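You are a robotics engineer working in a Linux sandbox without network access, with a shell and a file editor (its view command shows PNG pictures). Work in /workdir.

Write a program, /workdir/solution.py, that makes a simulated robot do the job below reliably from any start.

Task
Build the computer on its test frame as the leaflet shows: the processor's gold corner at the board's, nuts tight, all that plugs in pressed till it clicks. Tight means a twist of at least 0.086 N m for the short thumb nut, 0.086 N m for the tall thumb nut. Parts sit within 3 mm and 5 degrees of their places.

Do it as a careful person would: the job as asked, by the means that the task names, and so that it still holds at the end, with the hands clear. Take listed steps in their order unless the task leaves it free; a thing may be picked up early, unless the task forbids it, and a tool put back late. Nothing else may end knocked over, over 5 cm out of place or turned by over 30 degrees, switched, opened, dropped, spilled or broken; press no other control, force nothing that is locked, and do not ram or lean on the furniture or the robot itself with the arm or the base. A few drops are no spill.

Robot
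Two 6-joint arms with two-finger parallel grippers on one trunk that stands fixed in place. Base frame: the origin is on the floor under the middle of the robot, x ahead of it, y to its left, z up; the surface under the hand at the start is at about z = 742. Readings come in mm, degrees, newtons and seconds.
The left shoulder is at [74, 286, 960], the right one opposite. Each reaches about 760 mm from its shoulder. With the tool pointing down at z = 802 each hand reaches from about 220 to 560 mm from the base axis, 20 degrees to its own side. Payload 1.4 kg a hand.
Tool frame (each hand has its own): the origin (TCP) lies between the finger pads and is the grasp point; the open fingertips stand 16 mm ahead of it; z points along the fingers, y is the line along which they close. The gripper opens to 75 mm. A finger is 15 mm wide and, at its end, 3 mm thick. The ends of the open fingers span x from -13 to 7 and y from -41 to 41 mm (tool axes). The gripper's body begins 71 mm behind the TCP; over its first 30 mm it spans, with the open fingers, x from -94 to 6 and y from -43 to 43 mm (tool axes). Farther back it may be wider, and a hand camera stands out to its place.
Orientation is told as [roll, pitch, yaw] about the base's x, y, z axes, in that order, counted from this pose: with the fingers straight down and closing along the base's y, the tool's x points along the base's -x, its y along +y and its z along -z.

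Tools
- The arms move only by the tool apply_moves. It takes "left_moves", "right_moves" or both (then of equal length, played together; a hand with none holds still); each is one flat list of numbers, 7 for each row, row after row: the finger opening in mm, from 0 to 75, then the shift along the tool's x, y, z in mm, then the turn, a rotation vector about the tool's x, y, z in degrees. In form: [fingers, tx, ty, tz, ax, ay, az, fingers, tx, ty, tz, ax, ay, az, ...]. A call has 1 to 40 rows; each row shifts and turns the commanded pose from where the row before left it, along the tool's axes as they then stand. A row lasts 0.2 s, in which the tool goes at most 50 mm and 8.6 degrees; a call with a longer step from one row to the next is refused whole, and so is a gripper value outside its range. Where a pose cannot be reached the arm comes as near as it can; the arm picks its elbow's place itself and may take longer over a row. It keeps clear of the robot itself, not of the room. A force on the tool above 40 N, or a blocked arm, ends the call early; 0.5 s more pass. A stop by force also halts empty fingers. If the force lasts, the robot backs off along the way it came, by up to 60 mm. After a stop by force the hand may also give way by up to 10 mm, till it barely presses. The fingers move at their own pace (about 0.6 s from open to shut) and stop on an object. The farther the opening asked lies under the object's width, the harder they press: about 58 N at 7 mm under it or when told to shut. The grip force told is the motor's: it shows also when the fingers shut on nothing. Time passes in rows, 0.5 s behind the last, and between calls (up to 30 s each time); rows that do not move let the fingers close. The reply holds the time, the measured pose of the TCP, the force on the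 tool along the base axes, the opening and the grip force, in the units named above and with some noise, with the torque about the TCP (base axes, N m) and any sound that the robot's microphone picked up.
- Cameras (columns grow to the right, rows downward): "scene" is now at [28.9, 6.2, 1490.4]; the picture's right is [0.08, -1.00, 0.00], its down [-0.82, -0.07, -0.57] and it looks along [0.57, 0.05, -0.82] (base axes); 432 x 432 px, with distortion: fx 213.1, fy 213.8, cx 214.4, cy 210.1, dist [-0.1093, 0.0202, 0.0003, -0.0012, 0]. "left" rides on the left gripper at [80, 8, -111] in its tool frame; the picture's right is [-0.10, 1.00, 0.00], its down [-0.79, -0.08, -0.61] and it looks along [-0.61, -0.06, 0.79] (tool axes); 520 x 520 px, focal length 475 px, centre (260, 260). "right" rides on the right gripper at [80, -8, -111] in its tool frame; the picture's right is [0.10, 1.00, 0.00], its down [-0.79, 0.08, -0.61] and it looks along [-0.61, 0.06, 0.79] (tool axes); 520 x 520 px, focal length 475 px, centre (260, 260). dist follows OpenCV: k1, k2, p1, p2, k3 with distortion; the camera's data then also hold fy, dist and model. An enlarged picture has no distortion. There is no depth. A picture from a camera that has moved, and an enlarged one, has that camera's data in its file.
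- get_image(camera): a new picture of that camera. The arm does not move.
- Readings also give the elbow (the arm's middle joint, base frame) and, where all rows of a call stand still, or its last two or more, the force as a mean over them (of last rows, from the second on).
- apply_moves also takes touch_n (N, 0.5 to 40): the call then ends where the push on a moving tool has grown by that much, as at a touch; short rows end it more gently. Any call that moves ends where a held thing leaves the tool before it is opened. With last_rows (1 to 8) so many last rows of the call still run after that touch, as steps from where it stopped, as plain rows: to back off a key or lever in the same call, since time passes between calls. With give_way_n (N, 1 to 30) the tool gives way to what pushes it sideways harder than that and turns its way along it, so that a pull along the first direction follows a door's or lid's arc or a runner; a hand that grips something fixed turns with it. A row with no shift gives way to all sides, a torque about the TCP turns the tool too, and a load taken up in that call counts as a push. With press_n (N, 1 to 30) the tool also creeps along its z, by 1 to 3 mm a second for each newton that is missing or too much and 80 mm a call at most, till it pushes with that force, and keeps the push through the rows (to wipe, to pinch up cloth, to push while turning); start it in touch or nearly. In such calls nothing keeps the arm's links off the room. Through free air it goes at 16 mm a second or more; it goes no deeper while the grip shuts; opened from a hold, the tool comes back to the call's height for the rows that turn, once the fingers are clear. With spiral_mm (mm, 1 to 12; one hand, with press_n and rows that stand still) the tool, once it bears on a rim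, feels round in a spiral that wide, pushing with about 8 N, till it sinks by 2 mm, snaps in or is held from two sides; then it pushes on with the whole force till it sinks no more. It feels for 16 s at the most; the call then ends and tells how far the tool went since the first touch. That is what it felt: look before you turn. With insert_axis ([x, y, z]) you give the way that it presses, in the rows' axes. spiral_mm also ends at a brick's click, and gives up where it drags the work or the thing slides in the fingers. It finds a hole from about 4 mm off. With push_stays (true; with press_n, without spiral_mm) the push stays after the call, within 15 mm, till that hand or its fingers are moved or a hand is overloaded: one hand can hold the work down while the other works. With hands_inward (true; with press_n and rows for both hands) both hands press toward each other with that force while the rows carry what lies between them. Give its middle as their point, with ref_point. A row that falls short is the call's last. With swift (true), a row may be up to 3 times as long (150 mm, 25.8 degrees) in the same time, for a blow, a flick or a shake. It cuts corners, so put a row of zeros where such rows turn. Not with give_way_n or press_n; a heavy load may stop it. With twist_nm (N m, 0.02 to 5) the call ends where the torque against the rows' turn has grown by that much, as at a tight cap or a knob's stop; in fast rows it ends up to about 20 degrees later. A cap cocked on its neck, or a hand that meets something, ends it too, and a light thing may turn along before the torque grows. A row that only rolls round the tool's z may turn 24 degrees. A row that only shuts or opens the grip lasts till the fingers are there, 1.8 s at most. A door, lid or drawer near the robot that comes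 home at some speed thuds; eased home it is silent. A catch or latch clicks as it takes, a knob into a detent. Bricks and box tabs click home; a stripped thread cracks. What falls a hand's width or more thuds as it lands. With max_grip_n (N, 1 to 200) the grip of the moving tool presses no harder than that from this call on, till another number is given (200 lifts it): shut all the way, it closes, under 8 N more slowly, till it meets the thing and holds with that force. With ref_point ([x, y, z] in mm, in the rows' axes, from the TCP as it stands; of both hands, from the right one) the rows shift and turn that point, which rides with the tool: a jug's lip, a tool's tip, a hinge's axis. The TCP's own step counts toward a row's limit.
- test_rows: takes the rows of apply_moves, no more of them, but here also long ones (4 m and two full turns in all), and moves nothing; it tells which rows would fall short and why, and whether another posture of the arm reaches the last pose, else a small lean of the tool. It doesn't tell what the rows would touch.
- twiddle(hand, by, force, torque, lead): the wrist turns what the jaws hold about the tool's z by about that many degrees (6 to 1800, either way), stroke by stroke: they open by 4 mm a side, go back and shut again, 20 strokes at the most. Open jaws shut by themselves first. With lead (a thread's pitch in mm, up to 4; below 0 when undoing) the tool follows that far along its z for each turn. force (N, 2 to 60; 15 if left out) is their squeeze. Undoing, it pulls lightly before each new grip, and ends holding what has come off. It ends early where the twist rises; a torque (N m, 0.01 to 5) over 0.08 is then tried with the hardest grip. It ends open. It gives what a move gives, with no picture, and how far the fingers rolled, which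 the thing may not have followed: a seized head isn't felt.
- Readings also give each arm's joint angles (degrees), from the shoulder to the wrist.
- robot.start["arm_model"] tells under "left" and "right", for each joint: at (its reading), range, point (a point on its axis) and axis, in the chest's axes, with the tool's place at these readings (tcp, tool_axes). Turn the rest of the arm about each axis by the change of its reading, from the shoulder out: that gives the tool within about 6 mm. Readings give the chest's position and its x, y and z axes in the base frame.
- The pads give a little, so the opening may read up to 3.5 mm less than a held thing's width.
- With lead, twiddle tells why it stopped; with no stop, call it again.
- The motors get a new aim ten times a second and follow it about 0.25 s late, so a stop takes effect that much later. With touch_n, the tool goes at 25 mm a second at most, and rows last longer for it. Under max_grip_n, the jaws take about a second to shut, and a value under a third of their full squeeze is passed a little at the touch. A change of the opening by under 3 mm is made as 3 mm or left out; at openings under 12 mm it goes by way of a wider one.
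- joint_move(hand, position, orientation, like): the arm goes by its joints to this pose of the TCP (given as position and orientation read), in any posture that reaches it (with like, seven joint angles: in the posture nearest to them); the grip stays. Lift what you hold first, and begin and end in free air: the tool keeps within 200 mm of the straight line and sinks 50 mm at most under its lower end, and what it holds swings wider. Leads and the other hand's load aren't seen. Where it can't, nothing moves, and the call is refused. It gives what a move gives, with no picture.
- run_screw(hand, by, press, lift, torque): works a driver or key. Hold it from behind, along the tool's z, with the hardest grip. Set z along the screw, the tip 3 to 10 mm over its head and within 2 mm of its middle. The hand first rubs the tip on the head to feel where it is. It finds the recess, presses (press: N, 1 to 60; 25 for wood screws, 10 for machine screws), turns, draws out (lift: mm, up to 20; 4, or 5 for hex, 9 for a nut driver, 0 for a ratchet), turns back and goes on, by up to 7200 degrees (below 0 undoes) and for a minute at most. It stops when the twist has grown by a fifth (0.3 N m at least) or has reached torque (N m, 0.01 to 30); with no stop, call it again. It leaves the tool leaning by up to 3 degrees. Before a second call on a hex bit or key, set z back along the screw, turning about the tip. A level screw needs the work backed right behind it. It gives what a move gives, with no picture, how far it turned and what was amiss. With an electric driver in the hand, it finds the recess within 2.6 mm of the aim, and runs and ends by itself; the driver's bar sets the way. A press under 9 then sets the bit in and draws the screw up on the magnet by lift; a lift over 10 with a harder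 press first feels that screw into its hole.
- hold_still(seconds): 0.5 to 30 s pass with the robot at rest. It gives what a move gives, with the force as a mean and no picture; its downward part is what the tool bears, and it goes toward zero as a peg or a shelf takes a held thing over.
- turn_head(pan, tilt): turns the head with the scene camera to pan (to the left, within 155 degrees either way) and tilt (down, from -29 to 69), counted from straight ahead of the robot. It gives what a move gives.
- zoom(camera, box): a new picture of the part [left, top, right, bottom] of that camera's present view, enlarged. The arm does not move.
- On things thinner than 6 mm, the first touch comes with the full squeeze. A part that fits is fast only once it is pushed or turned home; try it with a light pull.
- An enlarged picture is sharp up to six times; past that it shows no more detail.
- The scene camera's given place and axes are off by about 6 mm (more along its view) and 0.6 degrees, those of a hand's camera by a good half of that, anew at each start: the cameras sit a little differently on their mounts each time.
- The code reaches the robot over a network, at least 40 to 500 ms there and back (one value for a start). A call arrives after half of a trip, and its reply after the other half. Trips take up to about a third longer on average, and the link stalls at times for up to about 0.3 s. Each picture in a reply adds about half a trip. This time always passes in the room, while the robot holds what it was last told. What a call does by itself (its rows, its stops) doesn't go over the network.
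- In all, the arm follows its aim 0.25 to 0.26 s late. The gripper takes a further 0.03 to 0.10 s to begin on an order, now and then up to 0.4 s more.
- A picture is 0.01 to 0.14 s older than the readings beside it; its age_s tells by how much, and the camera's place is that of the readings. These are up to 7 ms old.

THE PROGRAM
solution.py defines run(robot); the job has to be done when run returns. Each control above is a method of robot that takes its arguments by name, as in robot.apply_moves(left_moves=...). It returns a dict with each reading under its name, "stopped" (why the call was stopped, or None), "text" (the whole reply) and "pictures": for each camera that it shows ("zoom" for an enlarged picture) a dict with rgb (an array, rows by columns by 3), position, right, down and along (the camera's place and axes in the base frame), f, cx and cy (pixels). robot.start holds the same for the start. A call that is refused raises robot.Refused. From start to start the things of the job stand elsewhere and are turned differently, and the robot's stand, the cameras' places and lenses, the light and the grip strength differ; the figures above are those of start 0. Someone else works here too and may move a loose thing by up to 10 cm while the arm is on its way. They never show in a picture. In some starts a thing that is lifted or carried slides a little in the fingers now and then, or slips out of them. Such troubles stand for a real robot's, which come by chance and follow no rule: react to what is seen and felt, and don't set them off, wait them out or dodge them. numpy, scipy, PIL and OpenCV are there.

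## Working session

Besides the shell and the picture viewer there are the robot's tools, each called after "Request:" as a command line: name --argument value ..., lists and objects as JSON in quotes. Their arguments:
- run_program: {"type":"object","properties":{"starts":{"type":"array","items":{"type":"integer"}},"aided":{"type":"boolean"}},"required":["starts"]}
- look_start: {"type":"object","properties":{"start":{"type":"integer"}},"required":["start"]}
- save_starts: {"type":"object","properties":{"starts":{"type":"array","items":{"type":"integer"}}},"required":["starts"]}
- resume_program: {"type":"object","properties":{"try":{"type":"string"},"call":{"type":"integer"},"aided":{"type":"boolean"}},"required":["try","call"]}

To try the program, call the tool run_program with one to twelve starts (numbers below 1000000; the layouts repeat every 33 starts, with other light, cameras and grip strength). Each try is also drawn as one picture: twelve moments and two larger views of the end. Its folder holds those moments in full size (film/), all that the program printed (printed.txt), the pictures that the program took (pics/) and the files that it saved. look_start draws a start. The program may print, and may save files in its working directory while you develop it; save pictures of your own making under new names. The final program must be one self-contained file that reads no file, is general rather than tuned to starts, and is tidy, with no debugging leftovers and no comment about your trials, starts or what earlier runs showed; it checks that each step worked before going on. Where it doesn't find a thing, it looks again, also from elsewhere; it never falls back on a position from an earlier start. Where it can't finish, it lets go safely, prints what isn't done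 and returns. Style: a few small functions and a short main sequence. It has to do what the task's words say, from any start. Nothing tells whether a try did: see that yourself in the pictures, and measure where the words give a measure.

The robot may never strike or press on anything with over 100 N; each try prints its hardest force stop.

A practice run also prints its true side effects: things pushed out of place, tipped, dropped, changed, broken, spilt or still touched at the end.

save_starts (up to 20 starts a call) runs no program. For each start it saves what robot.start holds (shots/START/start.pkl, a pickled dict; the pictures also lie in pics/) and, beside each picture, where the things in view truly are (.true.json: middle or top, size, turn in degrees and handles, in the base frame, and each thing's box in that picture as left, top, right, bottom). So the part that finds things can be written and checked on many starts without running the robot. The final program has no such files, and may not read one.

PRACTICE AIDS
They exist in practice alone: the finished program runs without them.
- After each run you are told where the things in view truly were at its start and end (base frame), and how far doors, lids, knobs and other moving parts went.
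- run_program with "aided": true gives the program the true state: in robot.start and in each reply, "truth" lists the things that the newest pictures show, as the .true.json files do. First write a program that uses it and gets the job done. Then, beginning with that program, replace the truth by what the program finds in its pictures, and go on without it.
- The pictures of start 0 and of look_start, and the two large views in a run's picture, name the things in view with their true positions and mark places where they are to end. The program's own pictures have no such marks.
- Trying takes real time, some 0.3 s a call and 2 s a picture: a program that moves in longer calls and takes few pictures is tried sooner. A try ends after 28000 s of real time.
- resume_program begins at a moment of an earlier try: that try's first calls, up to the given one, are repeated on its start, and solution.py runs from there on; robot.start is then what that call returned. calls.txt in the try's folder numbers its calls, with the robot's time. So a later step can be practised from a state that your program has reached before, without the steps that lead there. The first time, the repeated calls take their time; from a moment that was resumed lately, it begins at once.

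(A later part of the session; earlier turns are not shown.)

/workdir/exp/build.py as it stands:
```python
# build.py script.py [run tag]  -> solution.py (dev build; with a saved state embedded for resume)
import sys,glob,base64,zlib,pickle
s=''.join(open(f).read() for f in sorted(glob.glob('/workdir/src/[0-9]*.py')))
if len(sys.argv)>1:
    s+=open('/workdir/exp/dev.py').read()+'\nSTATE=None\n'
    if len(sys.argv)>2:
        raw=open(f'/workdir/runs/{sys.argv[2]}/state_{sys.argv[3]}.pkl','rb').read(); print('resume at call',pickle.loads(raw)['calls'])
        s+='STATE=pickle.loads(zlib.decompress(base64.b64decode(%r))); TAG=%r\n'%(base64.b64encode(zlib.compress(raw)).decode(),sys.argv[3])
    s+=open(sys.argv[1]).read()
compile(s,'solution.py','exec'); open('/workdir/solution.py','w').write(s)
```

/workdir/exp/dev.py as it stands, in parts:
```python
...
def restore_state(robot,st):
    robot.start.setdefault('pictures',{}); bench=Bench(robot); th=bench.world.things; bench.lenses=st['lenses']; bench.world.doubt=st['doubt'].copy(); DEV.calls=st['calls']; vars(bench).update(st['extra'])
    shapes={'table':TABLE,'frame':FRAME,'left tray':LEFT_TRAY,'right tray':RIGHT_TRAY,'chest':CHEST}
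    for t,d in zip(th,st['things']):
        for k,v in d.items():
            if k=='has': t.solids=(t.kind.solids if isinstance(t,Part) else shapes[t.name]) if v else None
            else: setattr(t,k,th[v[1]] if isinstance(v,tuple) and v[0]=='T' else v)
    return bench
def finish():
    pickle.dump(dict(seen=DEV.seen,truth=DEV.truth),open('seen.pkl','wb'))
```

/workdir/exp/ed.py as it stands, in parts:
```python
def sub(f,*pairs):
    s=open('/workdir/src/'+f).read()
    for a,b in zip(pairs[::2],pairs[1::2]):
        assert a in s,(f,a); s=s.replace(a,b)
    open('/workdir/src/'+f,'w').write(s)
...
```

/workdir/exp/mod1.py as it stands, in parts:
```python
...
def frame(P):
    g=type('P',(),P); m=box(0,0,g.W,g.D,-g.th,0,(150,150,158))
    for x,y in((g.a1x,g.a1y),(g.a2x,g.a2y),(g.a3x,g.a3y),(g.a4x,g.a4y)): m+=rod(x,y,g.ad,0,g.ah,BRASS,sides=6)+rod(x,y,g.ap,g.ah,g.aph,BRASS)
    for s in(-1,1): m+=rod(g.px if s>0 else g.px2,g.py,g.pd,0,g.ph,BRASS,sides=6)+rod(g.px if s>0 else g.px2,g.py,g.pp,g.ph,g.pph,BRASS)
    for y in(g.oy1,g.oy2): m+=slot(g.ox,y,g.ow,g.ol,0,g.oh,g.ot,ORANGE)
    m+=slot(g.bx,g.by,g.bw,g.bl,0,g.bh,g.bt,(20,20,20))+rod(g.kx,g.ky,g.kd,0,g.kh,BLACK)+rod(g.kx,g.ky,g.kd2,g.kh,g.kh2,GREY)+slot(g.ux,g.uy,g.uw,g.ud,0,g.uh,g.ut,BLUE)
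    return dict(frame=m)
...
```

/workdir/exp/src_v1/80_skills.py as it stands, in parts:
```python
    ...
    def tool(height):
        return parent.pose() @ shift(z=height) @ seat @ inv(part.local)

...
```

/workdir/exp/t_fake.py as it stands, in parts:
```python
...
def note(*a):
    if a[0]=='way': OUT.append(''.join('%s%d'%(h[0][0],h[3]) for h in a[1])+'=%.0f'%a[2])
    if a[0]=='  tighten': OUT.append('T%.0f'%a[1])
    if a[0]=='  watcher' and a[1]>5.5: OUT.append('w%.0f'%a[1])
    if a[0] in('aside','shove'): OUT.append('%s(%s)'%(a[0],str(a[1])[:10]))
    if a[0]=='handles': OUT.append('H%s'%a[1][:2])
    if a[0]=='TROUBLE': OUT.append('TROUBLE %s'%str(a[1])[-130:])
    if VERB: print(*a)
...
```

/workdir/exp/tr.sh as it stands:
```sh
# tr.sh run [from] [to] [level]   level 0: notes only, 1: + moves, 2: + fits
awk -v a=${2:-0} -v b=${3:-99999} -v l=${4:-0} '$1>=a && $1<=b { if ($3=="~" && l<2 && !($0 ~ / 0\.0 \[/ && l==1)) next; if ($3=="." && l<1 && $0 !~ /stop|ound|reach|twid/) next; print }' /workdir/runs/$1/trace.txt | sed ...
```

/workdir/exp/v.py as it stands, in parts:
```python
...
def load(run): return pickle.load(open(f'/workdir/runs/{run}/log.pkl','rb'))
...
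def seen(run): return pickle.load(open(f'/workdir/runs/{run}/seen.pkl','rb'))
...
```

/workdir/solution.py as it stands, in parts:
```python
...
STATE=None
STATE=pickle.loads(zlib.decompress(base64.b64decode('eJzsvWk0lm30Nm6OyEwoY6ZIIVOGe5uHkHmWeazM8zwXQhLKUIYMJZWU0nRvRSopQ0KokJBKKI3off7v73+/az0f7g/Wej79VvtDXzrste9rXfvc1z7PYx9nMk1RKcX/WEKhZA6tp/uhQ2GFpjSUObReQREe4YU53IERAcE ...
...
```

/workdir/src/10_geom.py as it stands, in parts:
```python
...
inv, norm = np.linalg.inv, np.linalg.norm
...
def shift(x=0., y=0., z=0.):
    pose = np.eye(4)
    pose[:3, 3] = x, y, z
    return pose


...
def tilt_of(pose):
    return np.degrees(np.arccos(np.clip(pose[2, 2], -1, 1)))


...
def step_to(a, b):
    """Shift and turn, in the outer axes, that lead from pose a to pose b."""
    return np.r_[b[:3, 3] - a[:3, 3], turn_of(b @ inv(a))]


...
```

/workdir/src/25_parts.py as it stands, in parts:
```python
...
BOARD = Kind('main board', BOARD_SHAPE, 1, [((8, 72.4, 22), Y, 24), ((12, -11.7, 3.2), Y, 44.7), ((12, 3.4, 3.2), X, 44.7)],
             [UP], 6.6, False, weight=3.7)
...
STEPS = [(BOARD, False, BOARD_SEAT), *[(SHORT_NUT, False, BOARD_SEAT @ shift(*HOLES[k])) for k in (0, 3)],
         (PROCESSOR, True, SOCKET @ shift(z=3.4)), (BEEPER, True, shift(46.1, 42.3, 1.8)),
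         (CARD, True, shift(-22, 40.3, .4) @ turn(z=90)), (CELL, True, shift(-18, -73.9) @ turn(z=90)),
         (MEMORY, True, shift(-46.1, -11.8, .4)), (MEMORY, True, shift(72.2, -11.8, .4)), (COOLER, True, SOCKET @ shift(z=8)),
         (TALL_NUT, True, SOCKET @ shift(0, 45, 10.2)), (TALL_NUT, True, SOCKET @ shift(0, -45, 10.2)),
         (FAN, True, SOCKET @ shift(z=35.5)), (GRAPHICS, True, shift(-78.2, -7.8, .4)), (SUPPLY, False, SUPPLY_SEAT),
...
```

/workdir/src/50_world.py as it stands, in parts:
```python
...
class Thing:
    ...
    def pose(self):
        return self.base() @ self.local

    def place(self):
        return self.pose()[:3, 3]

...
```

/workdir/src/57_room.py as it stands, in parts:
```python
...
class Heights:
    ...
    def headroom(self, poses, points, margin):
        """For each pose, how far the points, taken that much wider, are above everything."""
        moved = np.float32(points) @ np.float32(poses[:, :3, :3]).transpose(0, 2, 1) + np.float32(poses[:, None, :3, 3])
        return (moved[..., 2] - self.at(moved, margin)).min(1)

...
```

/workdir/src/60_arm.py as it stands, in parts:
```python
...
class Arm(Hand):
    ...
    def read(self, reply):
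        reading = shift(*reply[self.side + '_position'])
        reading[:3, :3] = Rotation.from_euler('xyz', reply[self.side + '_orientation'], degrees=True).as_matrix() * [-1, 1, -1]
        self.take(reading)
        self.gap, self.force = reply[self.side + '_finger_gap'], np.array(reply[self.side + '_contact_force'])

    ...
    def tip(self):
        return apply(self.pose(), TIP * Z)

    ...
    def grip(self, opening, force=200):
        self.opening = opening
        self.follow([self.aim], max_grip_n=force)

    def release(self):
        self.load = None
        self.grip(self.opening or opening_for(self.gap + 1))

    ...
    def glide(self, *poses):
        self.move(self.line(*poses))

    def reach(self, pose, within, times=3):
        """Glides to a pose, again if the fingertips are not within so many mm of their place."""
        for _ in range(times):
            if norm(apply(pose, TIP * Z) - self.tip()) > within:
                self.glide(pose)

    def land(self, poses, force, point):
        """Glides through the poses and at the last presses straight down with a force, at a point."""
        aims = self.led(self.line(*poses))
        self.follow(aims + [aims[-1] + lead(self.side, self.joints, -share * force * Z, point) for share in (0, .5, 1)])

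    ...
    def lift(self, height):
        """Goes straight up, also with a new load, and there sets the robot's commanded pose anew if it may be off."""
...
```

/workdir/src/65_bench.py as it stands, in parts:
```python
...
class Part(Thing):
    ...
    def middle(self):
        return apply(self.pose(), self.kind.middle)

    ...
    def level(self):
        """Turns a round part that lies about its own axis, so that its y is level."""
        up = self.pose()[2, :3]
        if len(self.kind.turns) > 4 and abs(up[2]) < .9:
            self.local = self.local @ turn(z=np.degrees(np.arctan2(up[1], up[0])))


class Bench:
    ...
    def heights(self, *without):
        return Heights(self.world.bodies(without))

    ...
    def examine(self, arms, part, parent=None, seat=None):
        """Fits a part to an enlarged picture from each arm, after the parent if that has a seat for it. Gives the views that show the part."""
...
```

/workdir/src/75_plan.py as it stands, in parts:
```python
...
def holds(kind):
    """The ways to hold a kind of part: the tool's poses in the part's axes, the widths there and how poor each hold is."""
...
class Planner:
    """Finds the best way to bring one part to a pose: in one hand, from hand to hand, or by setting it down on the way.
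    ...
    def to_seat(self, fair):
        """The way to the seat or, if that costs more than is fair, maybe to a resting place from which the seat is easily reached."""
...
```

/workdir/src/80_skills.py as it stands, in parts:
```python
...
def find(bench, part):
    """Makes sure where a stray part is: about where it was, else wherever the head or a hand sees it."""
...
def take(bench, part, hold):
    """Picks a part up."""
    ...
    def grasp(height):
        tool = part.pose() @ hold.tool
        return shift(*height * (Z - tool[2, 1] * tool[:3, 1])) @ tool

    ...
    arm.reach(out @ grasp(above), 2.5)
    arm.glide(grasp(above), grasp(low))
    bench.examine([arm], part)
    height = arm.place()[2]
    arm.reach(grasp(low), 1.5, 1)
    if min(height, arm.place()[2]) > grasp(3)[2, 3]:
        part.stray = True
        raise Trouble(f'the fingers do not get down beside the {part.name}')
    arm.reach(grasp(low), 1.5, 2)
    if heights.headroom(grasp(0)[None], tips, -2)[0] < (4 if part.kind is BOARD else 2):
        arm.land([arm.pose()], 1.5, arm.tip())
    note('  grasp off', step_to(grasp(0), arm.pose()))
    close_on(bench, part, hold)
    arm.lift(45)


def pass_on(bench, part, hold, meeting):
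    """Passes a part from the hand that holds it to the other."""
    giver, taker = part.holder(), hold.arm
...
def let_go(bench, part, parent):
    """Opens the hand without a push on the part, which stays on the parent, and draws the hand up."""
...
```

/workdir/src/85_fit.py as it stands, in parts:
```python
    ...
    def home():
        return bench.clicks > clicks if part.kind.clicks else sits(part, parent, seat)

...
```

```bash
cd /workdir; python - <<'E'
import glob,re,numpy as np
for run in sorted(glob.glob('runs/03[1-6]_*')):
    try: L=open(run+'/trace.txt').read().split('\n')
    except: continue
    step=''
    for i,l in enumerate(L):
        w=l.split()
        if len(w)>3 and w[2]=='STEP': step=' '.join(w[3:])
        if len(w)>3 and w[2]=='way': way=re.findall(r"\), (\d+)\)",l)
        if 'grasp off' in l:
            v=np.array(re.findall(r'-?[\d.]+',l.split('off')[1]),float)
            c=int(w[0]); nxt=[x for x in L[i:i+60] if 'TROUBLE' in x and int(x.split()[0])<c+25]
            if np.hypot(*v[:2])>2.6 or nxt: print(run[5:],c,step,way,v[:3],nxt[0][:70] if nxt else '')
E
grep -h "grasp off" runs/03[1-4]*/trace.txt | wc -l
```

```text
031_start15 575 4 beeper ['10', '89'] [-0.7  0.3 -1.8] 576 t1203 TROUBLE the fingers missed the beeper
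031_start15 635 4 beeper ['9', '86'] [2.5 0.4 0.4] 636 t1304 TROUBLE the fingers missed the beeper
031_start15 876 10 tall thumb nut ['15', '110'] [-4.3 -1.2 -2.5] 
031_start15 1263 17 boot stick ['9', '96'] [ 0.7  0.5 -0.5] 1282 t2490 TROUBLE the fingers missed the boot stick
031_start16 236 2 short thumb nut ['31'] [ 2.8 -1.3 -1.8] 237 t476 TROUBLE the fingers missed the short thumb nut
031_start17 173 1 short thumb nut ['35'] [-2.2 -1.9 -3.3] 
031_start17 382 4 beeper ['29', '126'] [-0.3 -1.6 -2.3] 403 t886 TROUBLE the fingers missed the beeper
032_start35 317 2 short thumb nut ['30'] [ 0.  -0.4 -2. ] 318 t776 TROUBLE the fingers missed the short thumb nut
032_start36 127 0 main board ['10'] [ 1.4 -1.3  2.7] 128 t329 TROUBLE the fingers missed the main board
032_start36 199 1 short thumb nut ['21', '120'] [-0.2  1.  -2.3] 200 t482 TROUBLE the fingers missed the short thumb nut
032_start36 369 2 short thumb nut ['50'] [ 1.7  2.9 -0.4] 
032_start40 514 8 memory module ['5'] [-1.5  0.7 -3.8] 515 t1039 TROUBLE the fingers missed the memory module
032_start40 545 8 memory module ['5'] [-2.   1.9 -2.5] 
032_start41 970 17 boot stick ['11', '99'] [-2.4  2.5 -4.2] 
032_start43 639 9 finned cooler ['14'] [-0.1 -0.2 -0. ] 641 t1370 TROUBLE the finned cooler has slipped out of the hand
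034_start34 574 10 tall thumb nut ['20', '98'] [-4.3 -0.1 -4.3] 
034_start35 70 0 main board ['0'] [ 0.4  1.4 -2.2] 73 t196 TROUBLE the main board has slipped out of the hand
034_start35 278 2 short thumb nut ['30', '111'] [-0.4  0.1 -1.2] 280 t687 TROUBLE the short thumb nut has slipped out of the hand
034_start35 312 2 short thumb nut ['30'] [-0.6 -0.5 -1.1] 313 t749 TROUBLE the fingers missed the short thumb nut
034_start35 925 12 cooler fan ['14'] [ 0.5  0.7 -1.4] 928 t2155 TROUBLE the cooler fan has slipped out of the hand
034_start46 116 0 main board ['0'] [-2.8  0.6 -3.4] 
034_start47 48  ['40'] [ 3.1  3.4 -0. ] 
034_start47 100 0 main board ['20'] [-2.9  0.1 -2. ] 
034_start47 136 1 short thumb nut ['40', '83'] [-3.3  0.5 -2.6] 
034_start47 668 7 memory module ['45'] [-0.1  0.2 -0.9] 670 t1263 TROUBLE the memory module has slipped out of the hand
034_start47 701 7 memory module ['44'] [-5.4 -2.4 -7.6] 
034_start52 165 1 short thumb nut ['27', '103'] [-0.6 -2.8 -4.1] 
034_start52 742 11 tall thumb nut ['5', '95'] [-0.8 -2.7 -3.7] 
036_start35 315 2 short thumb nut ['30', '90'] [ 5.  -1.3 -1.9] 
456
```

```bash
cd /workdir; grep -n "CHEST" src/20_models.py; python exp/show.py 036_start35 3 420 264n 267n 272n 283n 311 313; python - <<'E'
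import pickle
s=pickle.load(open('/workdir/runs/036_start35/seen.pkl','rb'))
for c,t in s['truth']['short thumb nut']:
    if t['middle'][0]<260 and t['middle'][1]>280 and t['middle'][1]<380: print(c,t['middle'],t.get('turn_deg',t.get('turn')),t.get('size'))
E
```

```text
55:CHEST_FRONT, CHEST_TOP, UNDER_CHEST, MAST = 168, 860, 772, (-45, 0)
56:CHEST = block(0, CHEST_FRONT, -436, 436, 795, CHEST_TOP, DARK) + sum((rod(60, y, 138, CHEST_TOP, 1000, DARK) for y in (-300, 300)), [])Traceback (most recent call last):
  File "<stdin>", line 4, in <module>
KeyError: 'middle'
```

View /tmp/m.png

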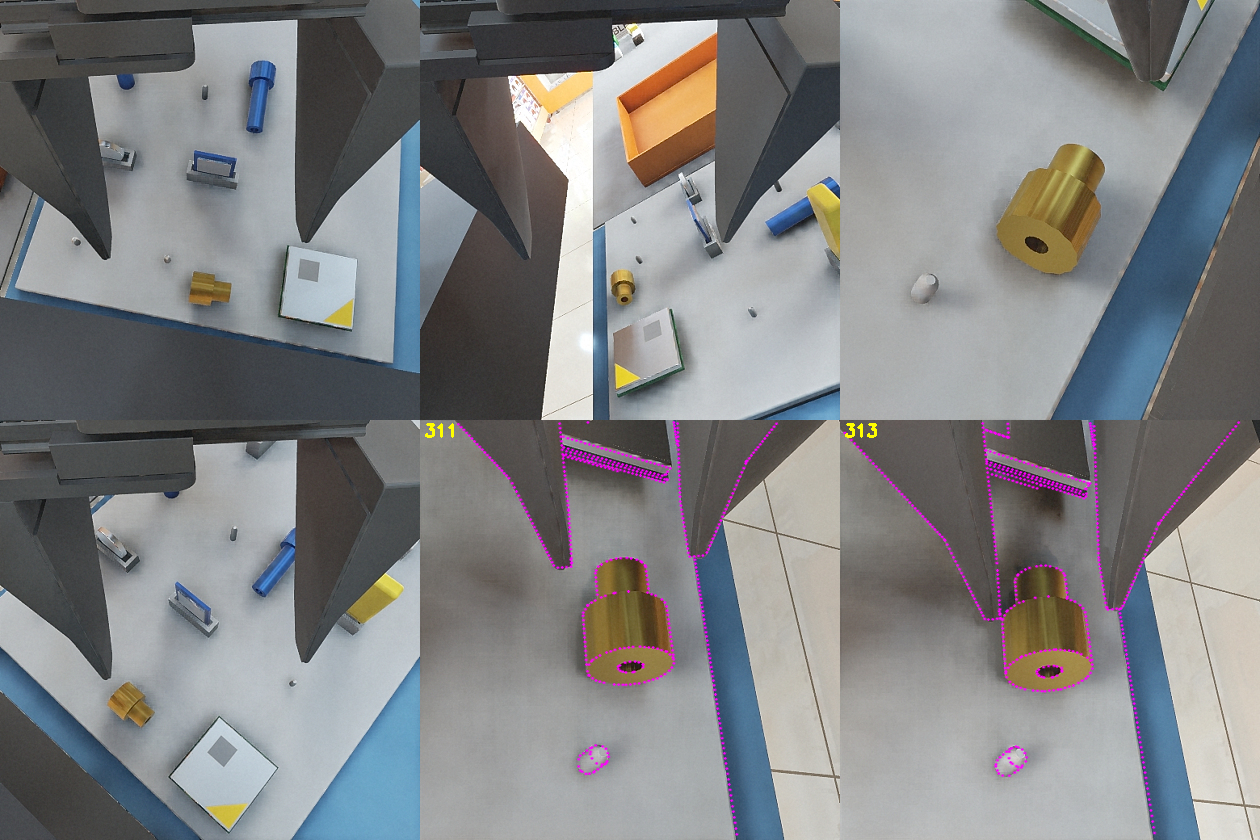

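```bash
cd /workdir; python - <<'E'
exec(open('exp/ed.py').read())
sub('80_skills.py',
"""    arm.reach(grasp(low), 1.5, 2)
    if heights.headroom(grasp(0)[None], tips, -2)[0] < (4 if part.kind is BOARD else 2):
        arm.land([arm.pose()], 1.5, arm.tip())
""","""    arm.reach(grasp(low), 1.5, 2)
    if heights.headroom(grasp(0)[None], tips, -2)[0] < (4 if part.kind is BOARD else 2):
        lean = abs(grasp(0)[2, 1])
        if lean > .2:  # the lower finger rises as it shuts, so the hand can go deeper
            arm.grip(hold.width + 3)
            arm.reach(grasp(low - 4 * lean), 1, 1)
        arm.land([arm.pose()], 1.5, arm.tip())
        note('  landed', step_to(grasp(0), arm.pose()))
        arm.reach(grasp(arm.place()[2] - grasp(0)[2, 3]), 2.5, 1)
""")
E
cat > exp/r5.py <<'E'
TRIES=5
def run(robot):
    try:
        bench=restore_state(robot,STATE); i=int(TAG)
        kind,on_board,seat=STEPS[i]; note('STEP',i,kind.name)
        part=next(p for p in bench.parts if p.kind is kind and not p.fitted)
        for k in range(7):
            try:
                find(bench,part); part.level(); home=part.pose()
                p=Planner(bench,part,bench.frame.pose()@seat); way=p.to_seat(10); h=way.holds[0]
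                note('way',h.arm.side,h.width,h.tool[:3,3],round(180-tilt_of(part.pose()@h.tool)),(part.pose()@h.tool)[2,1],part.middle())
                take(bench,part,h); bench.examine([h.arm],part); note('TAKEN',h.arm.gap,inv(part.local)[:3,3])
                h.arm.glide(shift(z=4)@home@inv(part.local)); h.arm.land([shift(z=-1)@home@inv(part.local)],1,part.middle()); part.stray=True; let_go(bench,part,None)
            except Trouble as t:
                note('TROUBLE',t); bench.arms[0].release(); bench.arms[0].lift(40)
    except Exception:
        print(traceback.format_exc()[-700:])
    finish()
E
python exp/build.py exp/r5.py 034_start35 2
```

```text
resume at call 260
```

Request:
resume_program --try "034_start35" --call 260 --aided true

```text
start 35: the program ran to its end; ended at 1066 s after 190 calls; force stops 0; side effects: none; picture: runs/037_start35/film.png
truly, at the start (base frame, mm): test frame middle [429.0, 19.0, 758.0], turned 83.0 degrees; main board middle [428.0, 312.0, 779.0], turned -91.0 degrees; processor middle [197.0, 261.0, 758.0], turned -1.0 degrees; finned cooler middle [207.0, -175.0, 765.0], turned -46.0 degrees; power supply middle [390.0, -354.0, 788.0], turned -90.0 degrees; short thumb nut middle [223.0, 408.0, 756.0], turned -171.0 degrees; tall thumb nut middle [304.0, 390.0, 769.0], turned -91.0 degrees; memory module middle [375.0, -192.0, 766.0], turned -90.0 degrees; solid state drive middle [520.0, -193.0, 798.0], turned -90.0 degrees; aerial middle [535.0, -298.0, 802.0], turned -90.0 degrees; short thumb nut middle [189.0, 316.0, 756.0], turned -89.0 degrees; tall thumb nut middle [305.0, 309.0, 755.0], turned -177.0 degrees; memory module middle [375.0, -234.0, 766.0], turned -90.0 degrees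; solid state drive middle [520.0, -238.0, 798.0], turned -90.0 degrees; graphics card middle [375.0, -281.0, 782.0], turned -90.0 degrees; cooler fan middle [188.0, -359.0, 754.0], turned -103.0 degrees
truly, at the end (base frame, mm): test frame middle [385.0, 11.0, 758.0], turned 84.0 degrees; main board middle [375.0, -29.0, 779.0], turned 84.0 degrees; processor middle [197.0, 261.0, 758.0], turned -1.0 degrees; finned cooler middle [207.0, -175.0, 765.0], turned -46.0 degrees; power supply middle [390.0, -354.0, 788.0], turned -90.0 degrees; tall thumb nut middle [304.0, 390.0, 769.0], turned -91.0 degrees; memory module middle [375.0, -192.0, 766.0], turned -90.0 degrees; solid state drive middle [520.0, -193.0, 798.0], turned -90.0 degrees; aerial middle [535.0, -298.0, 802.0], turned -90.0 degrees; short thumb nut middle [182.0, 322.0, 755.0], turned -179.0 degrees; memory module middle [375.0, -234.0, 766.0], turned -90.0 degrees; solid state drive middle [520.0, -238.0, 798.0], turned -90.0 degrees; aerial middle [535.0, -353.0, 802.0], turned -90.0 degrees; graphics card middle [375.0, -281.0, 782.0], turned -90.0 degrees; cooler fan middle [188.0, -359.0, 754.0], turned -103.0 degrees; wireless card middle [250.0, 326.0, 763.0], turned -91.0 degrees
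```

```bash
cd /workdir; W=220 bash exp/tr.sh 037_start35 260 520 0 | head -60
```

```text
260 t0 STEP 2 short thumb nut
268 t648 way left 10 [13.2 7.6 1.8] 30 -0.5 [193.1 324.4 755.7]
282 t689 landed [-0.4 1 -3.4 0.1 -0.2 0.2]
282 t689 grasp off [-0.4 1 -3.4 0.1 -0.2 0.2]
285 t692 TAKEN 8.8 [10.6 6.2 2.4]
296 t714 way left 16 [15 8.7 15] 30 -0.5 [193.5 325.5 755.2]
309 t749 landed [-0.3 0.1 -3.5 -0.2 -0.2 0.3]
309 t749 grasp off [-0.3 0.1 -3.5 -0.2 -0.2 0.3]
312 t752 TAKEN 13.6 [11.9 6.9 15.6]
323 t774 way left 10 [13.2 7.6 1.8] 30 -0.5 [192.9 325.6 755.3]
335 t811 landed [-2.2 0.3 -2.9 -0.4 -0.2 -0.3]
335 t811 grasp off [-2.2 0.3 -2.9 -0.4 -0.2 -0.3]
338 t814 TAKEN 8.5 [10 5.8 2.1]
350 t837 way left 10 [13.2 7.6 1.8] 30 -0.5 [190.9 326.8 755.5]
362 t873 landed [1 -0.2 -3.1 -0.2 -0.4 0.1]
363 t874 grasp off [0.2 0.8 -1.3 0.2 -0.2 -0.1]
366 t877 TAKEN 8.2 [13.1 7.6 2.7]
377 t899 way left 10 [14.1 8.1 -0.9] 30 0.5 [190.6 327.9 755.5]
388 t929 landed [-2.3 -0.7 -3.5 -0.2 0.1 0.1]
388 t929 grasp off [-2.3 -0.7 -3.5 -0.2 0.1 0.1]
391 t932 TAKEN 8.2 [11.5 6.6 -3.2]
402 t954 way left 10 [14.9 8.6 -1] 30 0.5 [190.3 329.3 755.3]
414 t990 landed [-2.5 -1.1 -4 0 -0.1 0]
414 t990 grasp off [-2.5 -1.1 -4 0 -0.1 0]
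417 t993 TAKEN 8.2 [11.6 6.7 -2.4]
428 t1015 way left 10 [13.3 7.6 0.5] 30 -0.5 [190.9 329.7 755.5]
441 t1053 landed [-0.5 -0.6 -3.5 -0.3 -0.3 0.1]
441 t1053 grasp off [-0.5 -0.6 -3.5 -0.3 -0.3 0.1]
444 t1056 TAKEN 8.8 [10.2 5.8 0.6]
```

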